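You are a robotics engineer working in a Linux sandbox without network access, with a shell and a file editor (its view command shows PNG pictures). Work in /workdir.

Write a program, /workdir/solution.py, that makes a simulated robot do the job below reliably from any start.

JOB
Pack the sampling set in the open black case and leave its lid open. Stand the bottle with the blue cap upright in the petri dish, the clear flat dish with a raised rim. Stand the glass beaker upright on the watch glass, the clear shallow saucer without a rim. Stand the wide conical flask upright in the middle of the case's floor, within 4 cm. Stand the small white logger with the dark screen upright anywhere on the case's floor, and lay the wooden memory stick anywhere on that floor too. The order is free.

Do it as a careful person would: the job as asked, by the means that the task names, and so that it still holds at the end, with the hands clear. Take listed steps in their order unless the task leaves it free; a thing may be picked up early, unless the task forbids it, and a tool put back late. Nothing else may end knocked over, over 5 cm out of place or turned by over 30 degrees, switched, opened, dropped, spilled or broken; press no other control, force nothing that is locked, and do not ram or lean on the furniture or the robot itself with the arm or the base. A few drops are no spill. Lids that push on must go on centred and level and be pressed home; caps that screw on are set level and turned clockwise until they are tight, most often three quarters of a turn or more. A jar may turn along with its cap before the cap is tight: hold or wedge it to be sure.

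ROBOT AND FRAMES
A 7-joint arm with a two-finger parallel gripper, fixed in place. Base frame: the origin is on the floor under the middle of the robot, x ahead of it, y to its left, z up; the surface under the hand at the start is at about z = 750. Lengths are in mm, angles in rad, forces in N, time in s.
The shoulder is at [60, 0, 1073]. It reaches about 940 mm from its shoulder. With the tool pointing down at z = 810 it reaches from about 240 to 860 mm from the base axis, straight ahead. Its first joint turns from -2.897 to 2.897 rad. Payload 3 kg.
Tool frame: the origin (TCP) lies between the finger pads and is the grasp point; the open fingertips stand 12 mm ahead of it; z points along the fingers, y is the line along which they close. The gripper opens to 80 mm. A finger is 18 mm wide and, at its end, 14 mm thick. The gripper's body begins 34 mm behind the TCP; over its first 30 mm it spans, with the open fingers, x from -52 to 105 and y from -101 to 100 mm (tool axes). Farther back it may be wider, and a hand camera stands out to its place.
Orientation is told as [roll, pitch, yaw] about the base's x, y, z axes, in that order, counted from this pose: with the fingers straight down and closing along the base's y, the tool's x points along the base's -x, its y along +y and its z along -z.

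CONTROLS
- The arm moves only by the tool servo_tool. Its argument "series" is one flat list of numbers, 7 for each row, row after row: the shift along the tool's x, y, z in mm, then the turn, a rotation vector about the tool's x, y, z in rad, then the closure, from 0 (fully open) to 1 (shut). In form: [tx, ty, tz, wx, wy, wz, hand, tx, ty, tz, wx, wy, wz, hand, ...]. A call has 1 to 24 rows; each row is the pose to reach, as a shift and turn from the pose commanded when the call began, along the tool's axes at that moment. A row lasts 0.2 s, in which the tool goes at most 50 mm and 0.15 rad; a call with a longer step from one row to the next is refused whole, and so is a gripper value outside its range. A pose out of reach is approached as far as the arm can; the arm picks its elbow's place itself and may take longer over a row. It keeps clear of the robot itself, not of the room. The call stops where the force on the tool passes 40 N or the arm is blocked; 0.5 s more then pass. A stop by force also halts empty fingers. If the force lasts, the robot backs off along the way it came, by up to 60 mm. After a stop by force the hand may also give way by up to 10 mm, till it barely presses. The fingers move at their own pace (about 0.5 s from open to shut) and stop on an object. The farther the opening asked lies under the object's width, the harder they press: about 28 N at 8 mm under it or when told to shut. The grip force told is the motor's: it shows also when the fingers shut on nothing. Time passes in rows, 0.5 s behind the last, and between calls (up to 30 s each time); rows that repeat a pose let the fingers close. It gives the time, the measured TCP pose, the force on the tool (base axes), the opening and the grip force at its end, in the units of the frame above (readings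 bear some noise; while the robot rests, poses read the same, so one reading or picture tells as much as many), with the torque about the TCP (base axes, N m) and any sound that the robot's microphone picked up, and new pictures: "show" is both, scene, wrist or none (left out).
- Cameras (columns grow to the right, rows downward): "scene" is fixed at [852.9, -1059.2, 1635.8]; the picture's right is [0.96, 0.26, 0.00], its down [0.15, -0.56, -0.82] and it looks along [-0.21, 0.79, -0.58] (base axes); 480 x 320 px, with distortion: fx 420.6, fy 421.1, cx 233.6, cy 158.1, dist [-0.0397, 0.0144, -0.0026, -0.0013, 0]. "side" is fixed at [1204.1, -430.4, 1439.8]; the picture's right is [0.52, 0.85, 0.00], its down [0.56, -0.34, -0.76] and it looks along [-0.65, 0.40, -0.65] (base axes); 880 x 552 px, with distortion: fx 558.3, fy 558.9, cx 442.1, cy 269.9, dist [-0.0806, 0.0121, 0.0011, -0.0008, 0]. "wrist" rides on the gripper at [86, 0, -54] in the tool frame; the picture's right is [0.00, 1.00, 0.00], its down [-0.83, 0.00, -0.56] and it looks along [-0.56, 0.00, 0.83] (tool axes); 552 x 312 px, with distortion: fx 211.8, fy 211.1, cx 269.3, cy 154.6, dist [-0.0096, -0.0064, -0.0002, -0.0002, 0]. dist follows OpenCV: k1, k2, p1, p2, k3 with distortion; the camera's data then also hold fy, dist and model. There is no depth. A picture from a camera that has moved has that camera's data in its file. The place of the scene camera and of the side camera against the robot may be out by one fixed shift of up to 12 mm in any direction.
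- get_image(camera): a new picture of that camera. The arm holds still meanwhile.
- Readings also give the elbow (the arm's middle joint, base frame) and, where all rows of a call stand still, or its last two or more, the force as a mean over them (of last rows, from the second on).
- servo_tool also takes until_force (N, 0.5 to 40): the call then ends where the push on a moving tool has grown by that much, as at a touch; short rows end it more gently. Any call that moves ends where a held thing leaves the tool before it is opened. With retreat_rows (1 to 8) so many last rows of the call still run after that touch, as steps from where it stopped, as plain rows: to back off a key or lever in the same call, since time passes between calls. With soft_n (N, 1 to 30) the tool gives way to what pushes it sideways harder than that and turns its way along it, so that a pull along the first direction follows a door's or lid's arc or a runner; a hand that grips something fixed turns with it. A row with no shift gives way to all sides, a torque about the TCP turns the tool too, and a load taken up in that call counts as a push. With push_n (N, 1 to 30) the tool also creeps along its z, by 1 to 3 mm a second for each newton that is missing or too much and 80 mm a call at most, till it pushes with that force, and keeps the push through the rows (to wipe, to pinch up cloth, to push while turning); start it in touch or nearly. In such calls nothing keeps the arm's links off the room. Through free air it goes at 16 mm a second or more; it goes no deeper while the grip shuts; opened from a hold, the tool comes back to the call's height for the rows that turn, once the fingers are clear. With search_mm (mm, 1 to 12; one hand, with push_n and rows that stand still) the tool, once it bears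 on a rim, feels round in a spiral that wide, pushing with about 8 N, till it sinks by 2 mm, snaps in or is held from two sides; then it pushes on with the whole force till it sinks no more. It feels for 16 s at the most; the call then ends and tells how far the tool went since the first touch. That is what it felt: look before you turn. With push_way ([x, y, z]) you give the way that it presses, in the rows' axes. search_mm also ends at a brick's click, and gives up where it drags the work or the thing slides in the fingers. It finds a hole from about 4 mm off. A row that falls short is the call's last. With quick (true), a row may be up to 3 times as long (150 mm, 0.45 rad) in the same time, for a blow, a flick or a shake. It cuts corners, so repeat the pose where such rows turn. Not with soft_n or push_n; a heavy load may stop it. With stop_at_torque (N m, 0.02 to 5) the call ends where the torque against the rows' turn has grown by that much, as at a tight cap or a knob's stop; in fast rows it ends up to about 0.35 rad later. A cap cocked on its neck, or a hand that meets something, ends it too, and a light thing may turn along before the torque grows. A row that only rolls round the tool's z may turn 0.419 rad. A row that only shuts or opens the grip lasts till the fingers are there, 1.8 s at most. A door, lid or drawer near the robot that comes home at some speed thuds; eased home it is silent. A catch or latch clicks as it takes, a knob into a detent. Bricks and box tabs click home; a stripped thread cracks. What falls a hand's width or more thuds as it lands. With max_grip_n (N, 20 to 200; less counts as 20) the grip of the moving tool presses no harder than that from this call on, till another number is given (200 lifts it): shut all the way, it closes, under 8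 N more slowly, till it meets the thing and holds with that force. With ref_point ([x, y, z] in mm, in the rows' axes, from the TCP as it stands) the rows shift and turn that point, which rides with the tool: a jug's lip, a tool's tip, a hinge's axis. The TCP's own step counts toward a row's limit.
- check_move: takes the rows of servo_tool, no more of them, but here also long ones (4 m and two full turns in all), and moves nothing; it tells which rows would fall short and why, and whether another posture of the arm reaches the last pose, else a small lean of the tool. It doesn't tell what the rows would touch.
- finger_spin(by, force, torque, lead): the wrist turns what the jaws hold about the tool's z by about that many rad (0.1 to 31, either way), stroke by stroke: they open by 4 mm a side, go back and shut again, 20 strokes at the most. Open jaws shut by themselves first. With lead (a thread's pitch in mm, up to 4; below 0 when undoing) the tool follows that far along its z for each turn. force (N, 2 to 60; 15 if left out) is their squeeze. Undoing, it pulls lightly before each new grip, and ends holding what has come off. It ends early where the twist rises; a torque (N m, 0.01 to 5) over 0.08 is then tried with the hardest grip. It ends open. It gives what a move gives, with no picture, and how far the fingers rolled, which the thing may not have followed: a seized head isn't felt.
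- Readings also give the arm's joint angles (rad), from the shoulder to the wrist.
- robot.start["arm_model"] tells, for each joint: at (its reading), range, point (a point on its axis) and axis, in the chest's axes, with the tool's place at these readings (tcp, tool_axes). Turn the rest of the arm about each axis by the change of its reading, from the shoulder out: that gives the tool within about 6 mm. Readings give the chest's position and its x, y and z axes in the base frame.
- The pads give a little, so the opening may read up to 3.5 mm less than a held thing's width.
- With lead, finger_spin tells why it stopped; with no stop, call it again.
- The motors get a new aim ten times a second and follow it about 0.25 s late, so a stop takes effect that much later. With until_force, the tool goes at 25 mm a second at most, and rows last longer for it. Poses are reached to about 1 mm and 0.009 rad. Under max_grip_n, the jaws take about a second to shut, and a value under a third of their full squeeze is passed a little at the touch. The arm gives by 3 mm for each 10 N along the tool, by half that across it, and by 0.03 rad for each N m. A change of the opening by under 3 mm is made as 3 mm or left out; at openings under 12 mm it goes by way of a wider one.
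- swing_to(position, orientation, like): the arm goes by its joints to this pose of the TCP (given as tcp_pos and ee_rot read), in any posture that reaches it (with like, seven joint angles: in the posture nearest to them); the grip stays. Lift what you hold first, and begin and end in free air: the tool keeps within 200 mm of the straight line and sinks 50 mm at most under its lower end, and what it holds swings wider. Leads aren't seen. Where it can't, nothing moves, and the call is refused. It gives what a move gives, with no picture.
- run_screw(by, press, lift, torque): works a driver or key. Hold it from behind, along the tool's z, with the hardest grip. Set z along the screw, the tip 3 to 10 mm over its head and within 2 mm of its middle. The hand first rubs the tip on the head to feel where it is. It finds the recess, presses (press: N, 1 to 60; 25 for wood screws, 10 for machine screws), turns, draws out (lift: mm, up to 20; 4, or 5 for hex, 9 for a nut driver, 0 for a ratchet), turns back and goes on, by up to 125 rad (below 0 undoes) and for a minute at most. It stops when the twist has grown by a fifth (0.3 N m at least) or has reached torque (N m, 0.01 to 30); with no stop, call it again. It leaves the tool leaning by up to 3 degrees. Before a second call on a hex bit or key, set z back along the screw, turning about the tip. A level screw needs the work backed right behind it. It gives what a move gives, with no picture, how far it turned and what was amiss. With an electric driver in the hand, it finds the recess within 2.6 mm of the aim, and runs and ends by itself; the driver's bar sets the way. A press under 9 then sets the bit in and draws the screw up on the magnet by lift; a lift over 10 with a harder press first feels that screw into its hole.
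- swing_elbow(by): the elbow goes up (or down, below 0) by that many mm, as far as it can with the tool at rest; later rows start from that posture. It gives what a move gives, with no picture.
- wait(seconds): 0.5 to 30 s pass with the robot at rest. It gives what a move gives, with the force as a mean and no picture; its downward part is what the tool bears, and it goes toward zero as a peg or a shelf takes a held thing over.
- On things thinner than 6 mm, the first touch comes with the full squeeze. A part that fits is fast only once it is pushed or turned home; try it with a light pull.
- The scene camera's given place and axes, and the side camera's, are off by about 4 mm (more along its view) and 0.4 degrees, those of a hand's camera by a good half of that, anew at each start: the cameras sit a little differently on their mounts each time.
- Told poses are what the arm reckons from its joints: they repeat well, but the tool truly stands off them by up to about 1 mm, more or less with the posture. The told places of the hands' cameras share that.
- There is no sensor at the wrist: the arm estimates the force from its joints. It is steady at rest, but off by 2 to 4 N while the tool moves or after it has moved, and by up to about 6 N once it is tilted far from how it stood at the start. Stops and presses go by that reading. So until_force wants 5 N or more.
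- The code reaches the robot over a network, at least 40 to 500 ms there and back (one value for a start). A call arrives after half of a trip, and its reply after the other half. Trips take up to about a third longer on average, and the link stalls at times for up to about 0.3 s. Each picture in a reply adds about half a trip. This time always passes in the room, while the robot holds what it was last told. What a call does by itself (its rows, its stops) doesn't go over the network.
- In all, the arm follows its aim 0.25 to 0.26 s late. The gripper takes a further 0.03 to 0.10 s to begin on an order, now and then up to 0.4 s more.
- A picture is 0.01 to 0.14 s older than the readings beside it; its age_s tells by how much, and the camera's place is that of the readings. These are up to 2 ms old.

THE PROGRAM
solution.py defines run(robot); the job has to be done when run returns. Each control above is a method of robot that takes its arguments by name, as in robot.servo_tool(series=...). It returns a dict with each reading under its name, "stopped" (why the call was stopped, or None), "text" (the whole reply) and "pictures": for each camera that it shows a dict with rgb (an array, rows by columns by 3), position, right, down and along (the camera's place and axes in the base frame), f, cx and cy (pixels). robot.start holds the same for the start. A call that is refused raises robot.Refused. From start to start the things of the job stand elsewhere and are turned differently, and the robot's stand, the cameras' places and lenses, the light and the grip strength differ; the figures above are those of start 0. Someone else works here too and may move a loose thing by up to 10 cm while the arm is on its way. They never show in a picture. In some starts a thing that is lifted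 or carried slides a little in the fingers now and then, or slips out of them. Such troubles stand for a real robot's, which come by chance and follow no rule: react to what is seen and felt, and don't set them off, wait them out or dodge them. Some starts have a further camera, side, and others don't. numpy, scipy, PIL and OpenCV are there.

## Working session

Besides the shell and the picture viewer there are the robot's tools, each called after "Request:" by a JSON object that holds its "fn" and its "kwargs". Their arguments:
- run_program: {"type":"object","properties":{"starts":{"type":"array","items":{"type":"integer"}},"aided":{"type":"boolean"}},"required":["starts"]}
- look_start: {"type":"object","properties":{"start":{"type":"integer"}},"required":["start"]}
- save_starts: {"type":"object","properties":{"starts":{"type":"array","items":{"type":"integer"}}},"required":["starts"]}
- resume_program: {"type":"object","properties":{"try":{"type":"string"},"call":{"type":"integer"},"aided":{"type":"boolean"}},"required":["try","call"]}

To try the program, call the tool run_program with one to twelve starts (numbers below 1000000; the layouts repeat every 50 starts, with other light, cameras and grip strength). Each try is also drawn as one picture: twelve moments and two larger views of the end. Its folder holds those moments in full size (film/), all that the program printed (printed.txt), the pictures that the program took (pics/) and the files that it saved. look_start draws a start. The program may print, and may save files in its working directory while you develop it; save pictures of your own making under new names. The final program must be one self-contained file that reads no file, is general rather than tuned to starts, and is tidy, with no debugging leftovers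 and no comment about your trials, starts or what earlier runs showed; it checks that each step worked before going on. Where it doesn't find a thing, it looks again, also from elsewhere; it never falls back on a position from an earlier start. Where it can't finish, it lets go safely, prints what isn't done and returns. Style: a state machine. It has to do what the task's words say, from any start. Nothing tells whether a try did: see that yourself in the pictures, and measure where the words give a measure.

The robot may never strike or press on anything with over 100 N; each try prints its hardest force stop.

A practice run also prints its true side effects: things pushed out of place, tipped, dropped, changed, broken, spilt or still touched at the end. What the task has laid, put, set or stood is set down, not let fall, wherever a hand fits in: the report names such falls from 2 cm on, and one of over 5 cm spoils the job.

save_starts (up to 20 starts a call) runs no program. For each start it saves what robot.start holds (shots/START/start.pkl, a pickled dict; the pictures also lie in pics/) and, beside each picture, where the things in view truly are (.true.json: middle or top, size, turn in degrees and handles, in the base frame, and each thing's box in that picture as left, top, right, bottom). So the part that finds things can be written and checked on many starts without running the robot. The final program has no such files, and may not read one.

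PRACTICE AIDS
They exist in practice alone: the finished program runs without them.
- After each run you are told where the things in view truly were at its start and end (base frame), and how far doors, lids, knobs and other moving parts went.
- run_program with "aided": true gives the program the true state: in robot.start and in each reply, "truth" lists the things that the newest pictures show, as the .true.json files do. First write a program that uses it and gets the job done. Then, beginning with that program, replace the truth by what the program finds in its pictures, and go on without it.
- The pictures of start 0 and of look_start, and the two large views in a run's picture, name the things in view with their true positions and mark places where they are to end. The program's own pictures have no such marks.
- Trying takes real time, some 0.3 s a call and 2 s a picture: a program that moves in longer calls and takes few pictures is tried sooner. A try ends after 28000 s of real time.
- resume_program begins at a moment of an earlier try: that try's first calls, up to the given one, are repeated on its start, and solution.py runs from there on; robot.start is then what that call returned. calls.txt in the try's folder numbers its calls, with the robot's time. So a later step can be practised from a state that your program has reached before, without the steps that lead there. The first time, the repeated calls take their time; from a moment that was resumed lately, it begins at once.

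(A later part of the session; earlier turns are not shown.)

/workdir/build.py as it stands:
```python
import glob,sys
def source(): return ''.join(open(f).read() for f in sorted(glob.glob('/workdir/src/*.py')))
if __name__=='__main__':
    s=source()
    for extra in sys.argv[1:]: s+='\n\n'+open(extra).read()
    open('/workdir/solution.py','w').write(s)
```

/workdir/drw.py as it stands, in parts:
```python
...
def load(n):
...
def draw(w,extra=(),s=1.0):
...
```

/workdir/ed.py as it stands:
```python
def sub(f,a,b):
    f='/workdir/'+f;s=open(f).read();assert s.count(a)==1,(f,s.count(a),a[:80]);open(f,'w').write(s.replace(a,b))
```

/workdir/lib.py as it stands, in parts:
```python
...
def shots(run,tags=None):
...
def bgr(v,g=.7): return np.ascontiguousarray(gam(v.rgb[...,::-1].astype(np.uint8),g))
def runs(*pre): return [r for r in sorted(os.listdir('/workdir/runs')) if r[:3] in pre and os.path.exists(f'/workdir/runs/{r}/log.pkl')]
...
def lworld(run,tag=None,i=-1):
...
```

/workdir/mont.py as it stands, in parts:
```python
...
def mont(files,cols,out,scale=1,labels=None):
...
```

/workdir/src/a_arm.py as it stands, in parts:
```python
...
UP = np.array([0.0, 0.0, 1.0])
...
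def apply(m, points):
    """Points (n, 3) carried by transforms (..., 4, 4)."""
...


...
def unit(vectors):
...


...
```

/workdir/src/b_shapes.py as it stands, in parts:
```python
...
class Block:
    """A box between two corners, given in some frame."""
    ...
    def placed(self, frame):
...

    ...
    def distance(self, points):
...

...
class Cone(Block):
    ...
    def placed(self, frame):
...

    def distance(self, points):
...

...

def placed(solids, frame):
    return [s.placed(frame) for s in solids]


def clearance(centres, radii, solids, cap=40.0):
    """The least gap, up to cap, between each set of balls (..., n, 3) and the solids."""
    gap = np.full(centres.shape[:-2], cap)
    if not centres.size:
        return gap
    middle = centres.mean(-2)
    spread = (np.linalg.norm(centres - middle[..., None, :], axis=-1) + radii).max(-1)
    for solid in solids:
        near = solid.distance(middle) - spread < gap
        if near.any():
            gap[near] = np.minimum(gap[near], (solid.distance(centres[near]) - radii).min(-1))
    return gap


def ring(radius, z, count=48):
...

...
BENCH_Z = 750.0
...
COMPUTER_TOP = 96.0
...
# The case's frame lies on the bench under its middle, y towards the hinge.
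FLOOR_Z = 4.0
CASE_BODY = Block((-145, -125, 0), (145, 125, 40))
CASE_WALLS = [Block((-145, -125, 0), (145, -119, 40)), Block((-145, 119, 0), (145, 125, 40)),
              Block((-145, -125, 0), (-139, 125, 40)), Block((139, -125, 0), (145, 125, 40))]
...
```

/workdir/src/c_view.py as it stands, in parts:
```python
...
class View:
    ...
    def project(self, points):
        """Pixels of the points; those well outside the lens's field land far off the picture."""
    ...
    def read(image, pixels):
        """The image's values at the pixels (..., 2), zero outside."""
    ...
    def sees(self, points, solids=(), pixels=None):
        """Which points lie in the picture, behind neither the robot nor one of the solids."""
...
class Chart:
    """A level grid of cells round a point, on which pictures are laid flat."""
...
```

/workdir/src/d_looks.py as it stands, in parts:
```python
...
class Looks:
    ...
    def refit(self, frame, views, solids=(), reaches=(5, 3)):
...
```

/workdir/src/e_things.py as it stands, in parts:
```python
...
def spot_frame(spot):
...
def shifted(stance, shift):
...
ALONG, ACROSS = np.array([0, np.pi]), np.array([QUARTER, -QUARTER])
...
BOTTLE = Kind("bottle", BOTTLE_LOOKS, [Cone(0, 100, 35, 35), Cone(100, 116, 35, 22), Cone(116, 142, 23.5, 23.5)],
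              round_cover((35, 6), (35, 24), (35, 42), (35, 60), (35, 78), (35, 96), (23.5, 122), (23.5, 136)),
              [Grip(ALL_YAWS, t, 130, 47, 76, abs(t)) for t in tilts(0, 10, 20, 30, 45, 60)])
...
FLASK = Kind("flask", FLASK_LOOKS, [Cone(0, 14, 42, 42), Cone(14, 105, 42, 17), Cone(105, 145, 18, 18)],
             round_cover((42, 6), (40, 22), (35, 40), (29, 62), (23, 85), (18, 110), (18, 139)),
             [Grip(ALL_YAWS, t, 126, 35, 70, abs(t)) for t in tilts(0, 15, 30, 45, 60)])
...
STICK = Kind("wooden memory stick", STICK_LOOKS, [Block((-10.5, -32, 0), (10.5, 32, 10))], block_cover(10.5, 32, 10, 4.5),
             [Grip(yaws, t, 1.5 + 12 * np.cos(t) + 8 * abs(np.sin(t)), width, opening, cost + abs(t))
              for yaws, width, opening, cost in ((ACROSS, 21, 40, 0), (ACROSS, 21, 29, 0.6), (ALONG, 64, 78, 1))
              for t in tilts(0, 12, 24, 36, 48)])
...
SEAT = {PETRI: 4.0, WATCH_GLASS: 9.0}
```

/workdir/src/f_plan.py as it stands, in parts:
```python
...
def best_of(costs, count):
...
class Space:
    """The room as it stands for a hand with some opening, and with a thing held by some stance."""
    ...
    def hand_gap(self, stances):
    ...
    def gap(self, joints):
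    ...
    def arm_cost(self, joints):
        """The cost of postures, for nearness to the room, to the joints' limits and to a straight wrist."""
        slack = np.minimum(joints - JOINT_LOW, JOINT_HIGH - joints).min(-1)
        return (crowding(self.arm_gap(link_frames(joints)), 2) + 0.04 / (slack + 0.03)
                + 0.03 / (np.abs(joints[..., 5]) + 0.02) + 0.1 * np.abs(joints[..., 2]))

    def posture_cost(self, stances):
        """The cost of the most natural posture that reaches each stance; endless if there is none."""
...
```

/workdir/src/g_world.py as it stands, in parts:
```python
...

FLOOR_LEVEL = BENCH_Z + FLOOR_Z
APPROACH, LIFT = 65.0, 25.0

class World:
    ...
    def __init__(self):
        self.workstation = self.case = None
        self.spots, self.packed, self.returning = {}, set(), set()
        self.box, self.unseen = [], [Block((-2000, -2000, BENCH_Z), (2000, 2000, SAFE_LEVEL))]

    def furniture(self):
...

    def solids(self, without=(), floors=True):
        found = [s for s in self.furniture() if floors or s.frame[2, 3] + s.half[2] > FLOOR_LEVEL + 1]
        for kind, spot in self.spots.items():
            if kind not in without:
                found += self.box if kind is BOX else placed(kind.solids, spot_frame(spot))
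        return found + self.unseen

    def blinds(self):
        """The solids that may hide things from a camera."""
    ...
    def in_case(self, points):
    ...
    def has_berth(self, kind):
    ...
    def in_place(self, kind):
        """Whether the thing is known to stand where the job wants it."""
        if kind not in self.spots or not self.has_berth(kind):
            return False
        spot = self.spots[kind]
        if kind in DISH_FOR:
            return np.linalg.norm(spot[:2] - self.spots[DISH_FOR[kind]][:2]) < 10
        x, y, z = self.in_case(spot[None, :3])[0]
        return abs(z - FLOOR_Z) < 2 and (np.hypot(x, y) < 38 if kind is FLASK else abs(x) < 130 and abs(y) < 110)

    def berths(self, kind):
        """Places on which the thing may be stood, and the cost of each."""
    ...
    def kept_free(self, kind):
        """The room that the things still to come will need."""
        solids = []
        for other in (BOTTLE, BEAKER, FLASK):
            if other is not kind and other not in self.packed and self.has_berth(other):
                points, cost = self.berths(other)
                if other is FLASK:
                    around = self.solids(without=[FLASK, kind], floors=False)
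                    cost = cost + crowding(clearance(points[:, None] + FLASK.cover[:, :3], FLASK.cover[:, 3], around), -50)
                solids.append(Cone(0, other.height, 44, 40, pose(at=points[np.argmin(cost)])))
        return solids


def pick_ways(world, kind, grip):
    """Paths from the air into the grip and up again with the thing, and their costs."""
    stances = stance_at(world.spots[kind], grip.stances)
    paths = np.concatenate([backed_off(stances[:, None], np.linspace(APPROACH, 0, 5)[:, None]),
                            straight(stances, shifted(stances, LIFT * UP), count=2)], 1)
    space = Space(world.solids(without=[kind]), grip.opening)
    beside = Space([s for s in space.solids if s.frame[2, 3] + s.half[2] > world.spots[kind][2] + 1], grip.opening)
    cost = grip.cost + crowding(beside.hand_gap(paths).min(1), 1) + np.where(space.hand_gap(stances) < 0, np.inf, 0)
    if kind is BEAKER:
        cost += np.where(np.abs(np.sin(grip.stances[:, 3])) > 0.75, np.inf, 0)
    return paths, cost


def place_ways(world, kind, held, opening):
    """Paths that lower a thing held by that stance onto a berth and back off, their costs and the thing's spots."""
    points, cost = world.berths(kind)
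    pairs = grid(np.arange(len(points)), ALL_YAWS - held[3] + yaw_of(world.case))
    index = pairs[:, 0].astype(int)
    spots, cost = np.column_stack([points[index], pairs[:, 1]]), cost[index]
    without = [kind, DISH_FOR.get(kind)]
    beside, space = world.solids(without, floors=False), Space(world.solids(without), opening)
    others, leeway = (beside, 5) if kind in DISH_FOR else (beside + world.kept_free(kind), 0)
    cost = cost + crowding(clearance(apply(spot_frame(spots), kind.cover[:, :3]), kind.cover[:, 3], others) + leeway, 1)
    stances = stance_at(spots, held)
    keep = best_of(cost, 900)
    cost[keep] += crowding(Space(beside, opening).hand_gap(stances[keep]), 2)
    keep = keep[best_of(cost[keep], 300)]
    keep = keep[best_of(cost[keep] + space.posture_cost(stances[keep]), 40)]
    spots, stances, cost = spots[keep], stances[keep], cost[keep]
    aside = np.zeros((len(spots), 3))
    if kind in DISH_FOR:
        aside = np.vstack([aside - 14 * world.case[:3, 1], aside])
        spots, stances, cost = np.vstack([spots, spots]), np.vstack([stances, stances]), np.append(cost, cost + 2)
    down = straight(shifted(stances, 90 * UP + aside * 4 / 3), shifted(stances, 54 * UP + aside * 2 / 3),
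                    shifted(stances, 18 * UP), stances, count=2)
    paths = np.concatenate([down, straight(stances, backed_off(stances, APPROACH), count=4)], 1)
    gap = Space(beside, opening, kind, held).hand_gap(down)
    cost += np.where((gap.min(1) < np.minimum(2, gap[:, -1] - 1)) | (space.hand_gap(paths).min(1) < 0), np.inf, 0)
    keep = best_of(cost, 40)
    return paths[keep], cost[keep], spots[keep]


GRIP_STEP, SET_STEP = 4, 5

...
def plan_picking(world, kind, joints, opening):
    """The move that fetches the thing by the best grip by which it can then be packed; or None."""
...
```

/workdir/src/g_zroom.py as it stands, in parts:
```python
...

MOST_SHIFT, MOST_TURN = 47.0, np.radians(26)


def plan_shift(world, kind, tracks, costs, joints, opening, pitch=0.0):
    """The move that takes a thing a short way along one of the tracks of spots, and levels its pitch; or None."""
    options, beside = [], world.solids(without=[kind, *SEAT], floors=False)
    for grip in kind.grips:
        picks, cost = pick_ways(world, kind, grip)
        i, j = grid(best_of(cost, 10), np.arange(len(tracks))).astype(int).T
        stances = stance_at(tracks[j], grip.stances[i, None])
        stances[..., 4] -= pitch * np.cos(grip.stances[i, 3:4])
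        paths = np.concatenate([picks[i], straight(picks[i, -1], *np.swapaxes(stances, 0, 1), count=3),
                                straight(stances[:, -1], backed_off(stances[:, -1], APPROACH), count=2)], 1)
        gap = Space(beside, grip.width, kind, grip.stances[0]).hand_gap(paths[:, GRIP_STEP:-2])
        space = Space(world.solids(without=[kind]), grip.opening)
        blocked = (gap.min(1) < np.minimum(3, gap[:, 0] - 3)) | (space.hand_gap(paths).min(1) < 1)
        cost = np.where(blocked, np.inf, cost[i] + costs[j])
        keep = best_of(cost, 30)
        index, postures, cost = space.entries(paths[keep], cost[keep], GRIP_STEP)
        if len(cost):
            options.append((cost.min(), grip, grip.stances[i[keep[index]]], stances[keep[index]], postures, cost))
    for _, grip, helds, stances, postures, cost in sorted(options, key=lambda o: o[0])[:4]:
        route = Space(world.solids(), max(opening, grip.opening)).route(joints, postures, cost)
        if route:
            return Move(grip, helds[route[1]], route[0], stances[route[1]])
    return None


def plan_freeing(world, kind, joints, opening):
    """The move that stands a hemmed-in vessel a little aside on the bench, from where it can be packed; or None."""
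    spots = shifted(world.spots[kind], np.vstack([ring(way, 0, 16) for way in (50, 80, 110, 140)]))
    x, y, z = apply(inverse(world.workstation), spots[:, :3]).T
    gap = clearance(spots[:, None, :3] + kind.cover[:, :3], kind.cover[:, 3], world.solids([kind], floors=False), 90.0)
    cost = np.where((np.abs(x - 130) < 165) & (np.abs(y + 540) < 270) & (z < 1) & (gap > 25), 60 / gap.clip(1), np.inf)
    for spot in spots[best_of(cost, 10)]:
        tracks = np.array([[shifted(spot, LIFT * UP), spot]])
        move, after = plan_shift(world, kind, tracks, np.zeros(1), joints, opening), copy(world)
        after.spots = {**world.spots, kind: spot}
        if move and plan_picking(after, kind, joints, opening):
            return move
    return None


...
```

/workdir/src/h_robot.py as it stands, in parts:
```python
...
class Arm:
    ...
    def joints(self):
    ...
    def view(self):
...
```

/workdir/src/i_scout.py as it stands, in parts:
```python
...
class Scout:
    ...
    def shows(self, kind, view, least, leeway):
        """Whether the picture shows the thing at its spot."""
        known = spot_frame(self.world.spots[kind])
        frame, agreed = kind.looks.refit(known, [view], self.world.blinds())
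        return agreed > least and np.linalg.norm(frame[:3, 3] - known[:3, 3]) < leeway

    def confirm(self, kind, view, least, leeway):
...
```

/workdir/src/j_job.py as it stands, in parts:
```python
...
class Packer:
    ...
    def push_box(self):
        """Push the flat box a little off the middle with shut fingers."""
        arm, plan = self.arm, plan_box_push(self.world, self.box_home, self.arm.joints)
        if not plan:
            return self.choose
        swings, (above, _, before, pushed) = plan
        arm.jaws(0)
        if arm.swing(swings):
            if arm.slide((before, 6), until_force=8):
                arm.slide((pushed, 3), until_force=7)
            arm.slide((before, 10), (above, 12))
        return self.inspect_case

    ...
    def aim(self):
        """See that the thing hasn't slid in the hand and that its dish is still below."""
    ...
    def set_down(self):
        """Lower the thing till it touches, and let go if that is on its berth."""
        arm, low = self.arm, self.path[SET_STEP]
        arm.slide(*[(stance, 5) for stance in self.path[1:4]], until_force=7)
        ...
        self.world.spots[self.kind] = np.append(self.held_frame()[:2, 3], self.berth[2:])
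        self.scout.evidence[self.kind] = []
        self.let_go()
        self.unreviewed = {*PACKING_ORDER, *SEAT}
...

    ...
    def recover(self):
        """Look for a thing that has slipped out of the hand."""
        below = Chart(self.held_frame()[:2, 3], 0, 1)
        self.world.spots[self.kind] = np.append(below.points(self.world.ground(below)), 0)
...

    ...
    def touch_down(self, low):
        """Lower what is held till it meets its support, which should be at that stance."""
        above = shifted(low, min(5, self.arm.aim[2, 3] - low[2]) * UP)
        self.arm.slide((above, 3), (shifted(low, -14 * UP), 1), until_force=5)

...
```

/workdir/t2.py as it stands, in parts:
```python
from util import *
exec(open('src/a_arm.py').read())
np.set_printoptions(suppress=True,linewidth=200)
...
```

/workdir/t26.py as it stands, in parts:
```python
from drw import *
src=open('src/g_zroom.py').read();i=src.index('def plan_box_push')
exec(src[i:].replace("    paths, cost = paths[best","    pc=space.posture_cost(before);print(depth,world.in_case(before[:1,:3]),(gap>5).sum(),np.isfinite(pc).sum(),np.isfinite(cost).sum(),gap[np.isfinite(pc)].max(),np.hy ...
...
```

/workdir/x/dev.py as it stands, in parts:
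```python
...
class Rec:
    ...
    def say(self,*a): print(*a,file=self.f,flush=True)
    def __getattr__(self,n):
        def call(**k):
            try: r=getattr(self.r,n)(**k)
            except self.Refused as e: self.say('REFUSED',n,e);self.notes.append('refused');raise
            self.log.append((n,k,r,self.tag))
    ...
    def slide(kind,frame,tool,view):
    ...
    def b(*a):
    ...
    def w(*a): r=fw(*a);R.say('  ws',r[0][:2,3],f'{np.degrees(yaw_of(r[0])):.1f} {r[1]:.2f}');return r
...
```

```bash
cd /workdir && cat > t28.py <<'EOF'
from lib import *
from mont import mont
def show(run,ns,kind,g=.7,z=1.4):
    W=pickle.load(open(f'runs/{run}/worlds.pkl','rb'));ims=[]
    for s in shots(run):
        if s['n'] not in ns: continue
        i=max(k for k,x in enumerate(W) if x['n']<=s['n']);w,d=lworld(run,None,i);v=s['view'];im=cv2.resize(bgr(v,g),None,fx=z,fy=z)
        if kind in w.spots:
            known=spot_frame(w.spots[kind]);f,a=kind.looks.refit(known,[v],w.blinds())
            for fr,c in ((known,(0,255,0)),(f,(0,0,255))):
                for shape,_,_ in kind.looks.parts:
                    p=shape(fr,v.eye)[0]
                    for q in v.project(p)[v.sees(p,w.blinds())]: cv2.circle(im,tuple(map(int,q*z)),1,c,-1)
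            print(s['n'],a,kind.looks.refit(known,[v],w.blinds(),(2,))[1])
        ims.append(im)
    return ims
if __name__=='__main__':
    ims=show('014_start241',(112,122),FLASK)+show('014_start206',(108,113),BOTTLE);mont(ims,2,'v/a.png',1,['']*4)
EOF
python t28.py
```

```text
112 0.37002612848567146 0.45507935900241137
122 0.49050292072897284 0.41289564182516186
108 0.0 0.0
113 0.6055214536810916 0.3914981260619782
```

View /workdir/v/a.png

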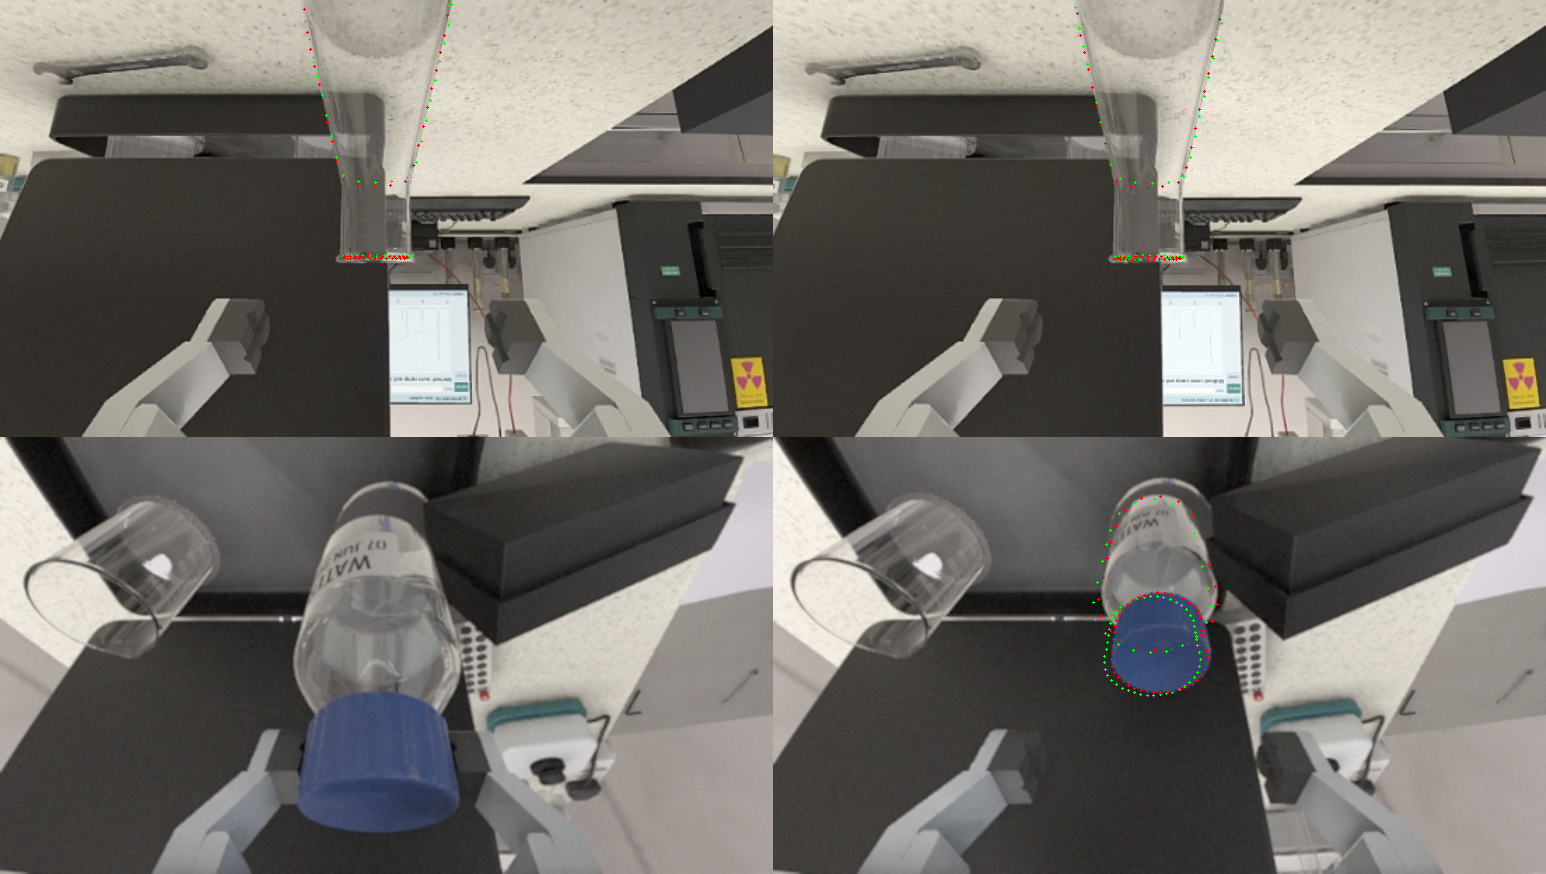

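```bash
cd /workdir && cat > t29.py <<'EOF'
from drw import *
ims=[];lab=[]
for r in runs('013','014'):
    try: w,d=lworld(r,'set_down bottle',-1)
    except IndexError: continue
    if not w.box: continue
    pts,c=w.berths(BOTTLE);g=clearance(pts[:,None]+BOTTLE.cover[:,:3],BOTTLE.cover[:,3],w.box)
    hg=Space(w.box,47,BOTTLE,d['held']).hand_gap(d['path'][:6]);og=Space(w.box,76).hand_gap(d['path'][5:])
    if g[0]<15 or og.min()<10: print(r,'gap centre %.1f best3 %.1f best6 %.1f'%(g[0],g[1:8].max(),g[8:].max()),'down',hg,'open',og);ims.append(draw(w));lab.append(r)
mont(ims,4,'v/a.png',1,lab)
EOF
python t29.py; cat dbg.py | head -30
```

```text
013_start212 gap centre 1.8 best3 4.7 best6 7.7 down [15.16  3.6   1.86  1.86  1.    1.82] open [40. 40. 40. 40. 40.]
013_start220 gap centre 7.5 best3 10.3 best6 13.5 down [9.05 8.81 8.89 9.88 8.76 7.64] open [40. 40. 40. 40. 40.]
014_start206 gap centre -8.0 best3 -6.9 best6 -4.1 down [ 6.36  0.98 -4.65 -3.68 -0.53 -3.68] open [ 8.19 15.78 29.13 40.   40.  ]
014_start241 gap centre 2.5 best3 5.4 best6 8.4 down [3.4  3.4  3.4  3.4  5.56 3.4 ] open [39.08 40.   40.   40.   40.  ]
from lib import *
def why(w,kind,joints,opening=80):
    space=Space(w.solids(without=[kind]),opening)
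    for grip in kind.grips:
        paths,cost=pick_ways(w,kind,grip);keep=best_of(cost,24);total=cost[keep]+space.posture_cost(paths[keep,GRIP_STEP])
        o=f'w{grip.width}/{grip.opening} t{np.degrees(grip.stances[0,4]):.0f}: hand {len(keep)} post {np.isfinite(total).sum()}'
        if np.isfinite(total).any():
            keep=keep[best_of(total,14)];idx,post,c=space.entries(paths[keep],cost[keep],GRIP_STEP);o+=f' entries {len(idx)}'
            ways,pl,_=place_ways(w,kind,grip.stances[keep][0],grip.opening);o+=f' | ways {len(pl)} entries {len(space.entries(ways[:8],pl[:8],SET_STEP)[2])}'
            if len(idx) and len(pl):
                r=Space(w.solids(),opening).route(joints,post,c);o+=f' route {bool(r)}'
                if r:
                    k=r[1];o+=f' onward {bool(plan_placing(w,kind,grip.stances[keep][idx[k]],grip,space.follow(post[k],paths[keep][idx[k],None])[0][0]))}'
        if len(keep): print(o)
if __name__=='__main__':
    w,d=lworld(sys.argv[1],sys.argv[2],int(sys.argv[4]) if len(sys.argv)>4 else -1);print({k.name:v for k,v in w.spots.items()});why(w,[k for k in PACKING_ORDER if sys.argv[3] in k.name][0],d['joints'])
```

```bash
cd /workdir && python - <<'EOF'
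from ed import sub
sub('x/dev.py',"self.say('REFUSED',n,e)","self.say('REFUSED',n,e,self.log[-1][2].get('joint angles'),np.round(k.get('like',0),3).tolist())")
EOF
cat > t30.py <<'EOF'
from lib import *
import re
for r in runs('009','010','012','013','014'):
    L=open(f'runs/{r}/log.txt').read().split('\n')
    ks=[k for k,l in enumerate(L) if l.startswith('REFUSED')]
    if not ks: continue
    log=pickle.load(open(f'runs/{r}/log.pkl','rb'))
    for k in ks:
        n=int(L[k+1].split()[0]);a=[x[2] for x in log[:n] if 'time' in x[2]][-1];b=log[n][2]
        print(r,log[n][3],np.array(a['joint angles']),np.array(b['joint angles']),np.round(a['tcp_pos']),np.round(b['tcp_pos']))
EOF
python t30.py
```

```text
010_start136 carry bottle [-0.14 -0.15  0.23  2.92  1.53 -0.33 -0.8 ] [ 0.53 -0.22 -0.45  2.63  2.21 -0.34 -1.94] [ 388. -129.  919.] [441. -80. 966.]
010_start136 carry bottle [ 0.14 -0.24  0.03  2.8   2.06 -0.17 -1.78] [ 0.1  -0.54  0.25  2.9   0.78  0.33 -0.89] [414. -50. 936.] [ 448.  106. 1015.]
010_start151 carry beaker [ 1.04  0.12  0.12  2.77  1.73 -0.35 -0.7 ] [ 0.76 -0.47  0.21  2.93  0.64  0.37 -0.89] [321. 225. 858.] [296. 299. 971.]
013_start117 carry bottle [ 0.56 -0.26  0.31  2.83  2.09 -0.33 -1.39] [ 0.42 -0.02  0.61  2.63  1.93 -0.36 -1.26] [361. 138. 946.] [381. 248. 935.]
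013_start117 carry bottle [ 0.53 -0.11  0.51  2.46  2.48 -0.45 -1.9 ] [ 0.65 -0.15  0.31  2.74  1.35  0.23 -1.66] [351. 279. 987.] [342. 327. 930.]
013_start151 carry beaker [ 1.04  0.12  0.12  2.77  1.72 -0.35 -0.69] [ 0.76 -0.47  0.21  2.94  0.63  0.36 -0.88] [321. 226. 857.] [295. 299. 970.]
014_start211 carry bottle [ 0.26 -0.41 -0.83  2.83  2.01 -0.19 -2.33] [ 0.58 -0.88 -1.36  2.6   2.09 -0.57 -3.09] [ 315. -232.  917.] [ 294. -282.  925.]
```

```bash
cd /workdir && cat > t31.py <<'EOF'
from drw import *
src=open('src/g_world.py').read();i=src.index('def place_ways');j=src.index('GRIP_STEP, SET')
exec(src[i:j].replace("    keep = best_of(cost, 40)\n    return","    print(len(spots),len(keep),'down',(gap.min(1) < np.minimum(2, gap[:, -1] - 1)).sum(),'hand',space.hand_gap(paths).min(0) if len(paths) else '',w.in_case(spots[:3,:3]))\n    keep = best_of(cost, 40)\n    return").replace("    keep = keep[best_of(cost[keep] + space","    print('n300',len(keep),np.isfinite(space.posture_cost(stances[keep])).sum())\n    keep = keep[best_of(cost[keep] + space"))
w,d=lworld('014_start205','choose',0)
for g in STICK.grips:
    if g.width==64:
        p,c=pick_ways(w,STICK,g);print('tilt',np.degrees(g.stances[0,4]),c)
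        if np.isfinite(c).any(): place_ways(w,STICK,g.stances[np.argmin(c)],g.opening)
EOF
python t31.py
```

```text
tilt -48.00000000000001 [2.98  inf]
n300 0 0
0 0 down 0 hand  []
tilt -36.0 [2.79  inf]
n300 2 0
0 0 down 0 hand  []
tilt -24.000000000000004 [2.82  inf]
n300 20 8
8 8 down 0 hand [30.61 29.95 19.9   8.17  4.54  2.35  6.46  7.1  11.99 25.73] [[-80. -48.   4.]
 [-80. -32.   4.]
 [-80. -32.   4.]]
tilt -12.000000000000002 [3.73  inf]
n300 30 0
0 0 down 0 hand  []
tilt 0.0 [inf inf]
tilt 12.000000000000002 [ inf 3.73]
n300 35 0
0 0 down 0 hand  []
tilt 24.000000000000004 [ inf 2.82]
n300 34 6
6 6 down 0 hand [14.66 14.77  9.27  5.01  5.08  2.35  6.46  7.1  11.99 25.73] [[-64. -48.   4.]
 [-64. -32.   4.]
 [-64. -32.   4.]]
tilt 36.0 [ inf 2.79]
n300 2 0
0 0 down 0 hand  []
tilt 48.00000000000001 [ inf 2.98]
n300 0 0
0 0 down 0 hand  []
```

```bash
cd /workdir && python - <<'EOF'
from ed import sub
f='src/g_zroom.py'
s=open(f).read();i=s.index('def plan_freeing');j=s.index('        tracks = np.array([[shifted(spot, LIFT')
s=s[:i]+'''def plan_freeing(world, kind, joints, opening):
    """The move that stands a hemmed-in thing a little aside, from where it can be packed; or None."""
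    spots = shifted(world.spots[kind], np.vstack([ring(way, 0, 16) for way in (50, 80, 110, 140)]))
    inside = np.any([area.placed(world.workstation).distance(spots[:, :3]) <= 0 for area in SPARE_AREAS], 0)
    others = [solid for solid in world.solids([kind]) if solid.top > spots[0, 2] + 1]
    gap = clearance(apply(spot_frame(spots), kind.cover[:, :3]), kind.cover[:, 3], others, 90.0)
    for spot in spots[best_of(np.where(inside & (gap > 25), 60 / gap.clip(1), np.inf), 10)]:
'''+s[j:]
s=s.replace("MOST_SHIFT, MOST_TURN = 47.0, np.radians(26)\n","MOST_SHIFT, MOST_TURN = 47.0, np.radians(26)\nSPARE_AREAS = [Block((-35, -810, -1), (295, -270, 1)), Block((45, 45, COMPUTER_TOP - 1), (290, 170, COMPUTER_TOP + 1))]\n")
s=s.replace("options, beside = [], world.solids(without=[kind, *SEAT], floors=False)","options, beside = [], above(world.solids(without=[kind, *SEAT]), world.spots[kind][2])")
s=s.replace("others = [solid for solid in world.solids([kind]) if solid.top > spots[0, 2] + 1]","others = above(world.solids(without=[kind]), spots[0, 2])")
open(f,'w').write(s)
sub('src/b_shapes.py' if 'def placed(solids' in open('src/b_shapes.py').read() else 'src/a_arm.py','''def clearance(''','''def above(solids, level):
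    """Those of the solids that rise over the level, and over the floor of the case."""
    return [s for s in solids if s.frame[2, 3] + s.half[2] > max(level, FLOOR_LEVEL) + 1]


def clearance(''')
f='src/g_world.py'
sub(f,"FLOOR_LEVEL = BENCH_Z + FLOOR_Z\n","")
sub('src/b_shapes.py',"FLOOR_Z = 4.0\n","FLOOR_Z = 4.0\nFLOOR_LEVEL = BENCH_Z + FLOOR_Z\n")
sub(f,'''    def solids(self, without=(), floors=True):
        found = [s for s in self.furniture() if floors or s.frame[2, 3] + s.half[2] > FLOOR_LEVEL + 1]
''','''    def solids(self, without=()):
        found = self.furniture()
''')
sub(f,"self.solids(without=[FLASK, kind], floors=False)","above(self.solids(without=[FLASK, kind]), FLOOR_LEVEL)")
sub(f,"world.solids(without, floors=False)","above(world.solids(without), FLOOR_LEVEL)")
sub(f,"Space([s for s in space.solids if s.frame[2, 3] + s.half[2] > world.spots[kind][2] + 1], grip.opening)","Space(above(space.solids, world.spots[kind][2]), grip.opening)")
sub(f,"self.spots, self.packed, self.returning = {}, set(), set()","self.spots, self.packed, self.returning, self.fallen = {}, set(), set(), set()")
sub(f,'''        """Whether the thing is known to stand where the job wants it."""
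        if kind not in self.spots or not self.has_berth(kind):''','''        """Whether the thing is known to stand where the job wants it, and not just to have fallen there."""
        if kind not in self.spots or kind in self.fallen or not self.has_berth(kind):''')
f='src/j_job.py'
sub(f,'''        self.scout.evidence[self.kind] = []
''','''        self.world.fallen.discard(self.kind)
        self.scout.evidence[self.kind] = []
''')
sub(f,'''        below = Chart(''','''        self.world.fallen.add(self.kind)
        below = Chart(''')
sub(f,"swings, (above, _, before, pushed) = plan","swings, (over, _, before, pushed) = plan")
sub(f,"arm.slide((before, 10), (above, 12))","arm.slide((before, 10), (over, 12))")
sub(f,'''        above = shifted(low, min(5, self.arm.aim[2, 3] - low[2]) * UP)
        self.arm.slide((above, 3),''','''        over = shifted(low, min(5, self.arm.aim[2, 3] - low[2]) * UP)
        self.arm.slide((over, 3),''')
sub('src/i_scout.py','''        """Whether the picture shows the thing at its spot."""
        known = spot_frame(self.world.spots[kind])
        frame, agreed = kind.looks.refit(known, [view], self.world.blinds())
        return agreed > least and np.linalg.norm(frame[:3, 3] - known[:3, 3]) < leeway
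''','''        """Whether the picture shows the thing at its spot; along the line of sight it tells little."""
        known = spot_frame(self.world.spots[kind])
        frame, agreed = kind.looks.refit(known, [view], self.world.blinds())
        off, sight = frame[:3, 3] - known[:3, 3], unit(known[:3, 3] + kind.height * UP - view.eye)
        return agreed > least and np.linalg.norm(off - 0.7 * (off @ sight) * sight) < leeway
''')
sub('src/f_plan.py','''+ 0.03 / (np.abs(joints[..., 5]) + 0.02) + 0.1''','''+ 0.03 / (np.abs(joints[..., 5]) + 0.02) + 0.5 * (joints[..., 5] < 0) + 0.1''')
sub('src/f_plan.py','to a straight wrist','to a straight or flipped wrist')
sub('src/e_things.py',"(ALONG, 64, 78, 1))","(ALONG, 64, 78, 2))")
EOF
grep -n "floors" src/*.py *.py | head; cat > t32.py <<'EOF'
from drw import *
for r,t,i,k in (('014_start205','choose',0,STICK),('014_start249','choose',0,STICK),('013_start151','choose',3,BOTTLE)):
    w,d=lworld(r,t,i);t0=time.time();m=plan_picking(w,k,d['joints'],80);print(r,w.packed and len(w.packed),m and m.held);m=m or plan_freeing(w,k,d['joints'],80);print(m and (m.held,m.shift,w.spots[k]),time.time()-t0)
EOF
python t32.py
```

```text
solution.py:1216:    def solids(self, without=(), floors=True):
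solution.py:1217:        found = [s for s in self.furniture() if floors or s.frame[2, 3] + s.half[2] > FLOOR_LEVEL + 1]
solution.py:1277:                    around = self.solids(without=[FLASK, kind], floors=False)
solution.py:1303:    beside, space = world.solids(without, floors=False), Space(world.solids(without), opening)
solution.py:1396:    options, beside = [], world.solids(without=[kind, *SEAT], floors=False)
solution.py:1423:    gap = clearance(spots[:, None, :3] + kind.cover[:, :3], kind.cover[:, 3], world.solids([kind], floors=False), 90.0)
014_start205 set() None
(array([-0.  ,  0.  , 15.91,  3.14,  0.63]), array([[507.95, 677.2 , 886.91,   3.36,   0.63],
       [507.95, 677.2 , 861.91,   3.36,   0.63]]), array([397.95, 677.2 , 846.  ,   0.22])) 1.9666900634765625
014_start249 set() None
(array([-0.  ,  0.  , 15.91,  3.14,  0.63]), array([[872.86, 225.99, 886.91,   2.57,   0.63],
       [872.86, 225.99, 861.91,   2.57,   0.63]]), array([795.07, 303.77, 846.  ,  -0.57])) 3.330463409423828
013_start151 2 None
(array([  0.  ,  -0.  , 130.  ,   6.02,  -0.52]), array([[355.7 , -12.01, 905.  ,   6.02,  -0.52],
       [355.7 , -12.01, 880.  ,   6.02,  -0.52]]), array([397.79,  89.62, 750.  ,   0.  ])) 6.894172668457031
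```

```bash
cd /workdir && python build.py x/dev.py
```

```text
(no output)
```

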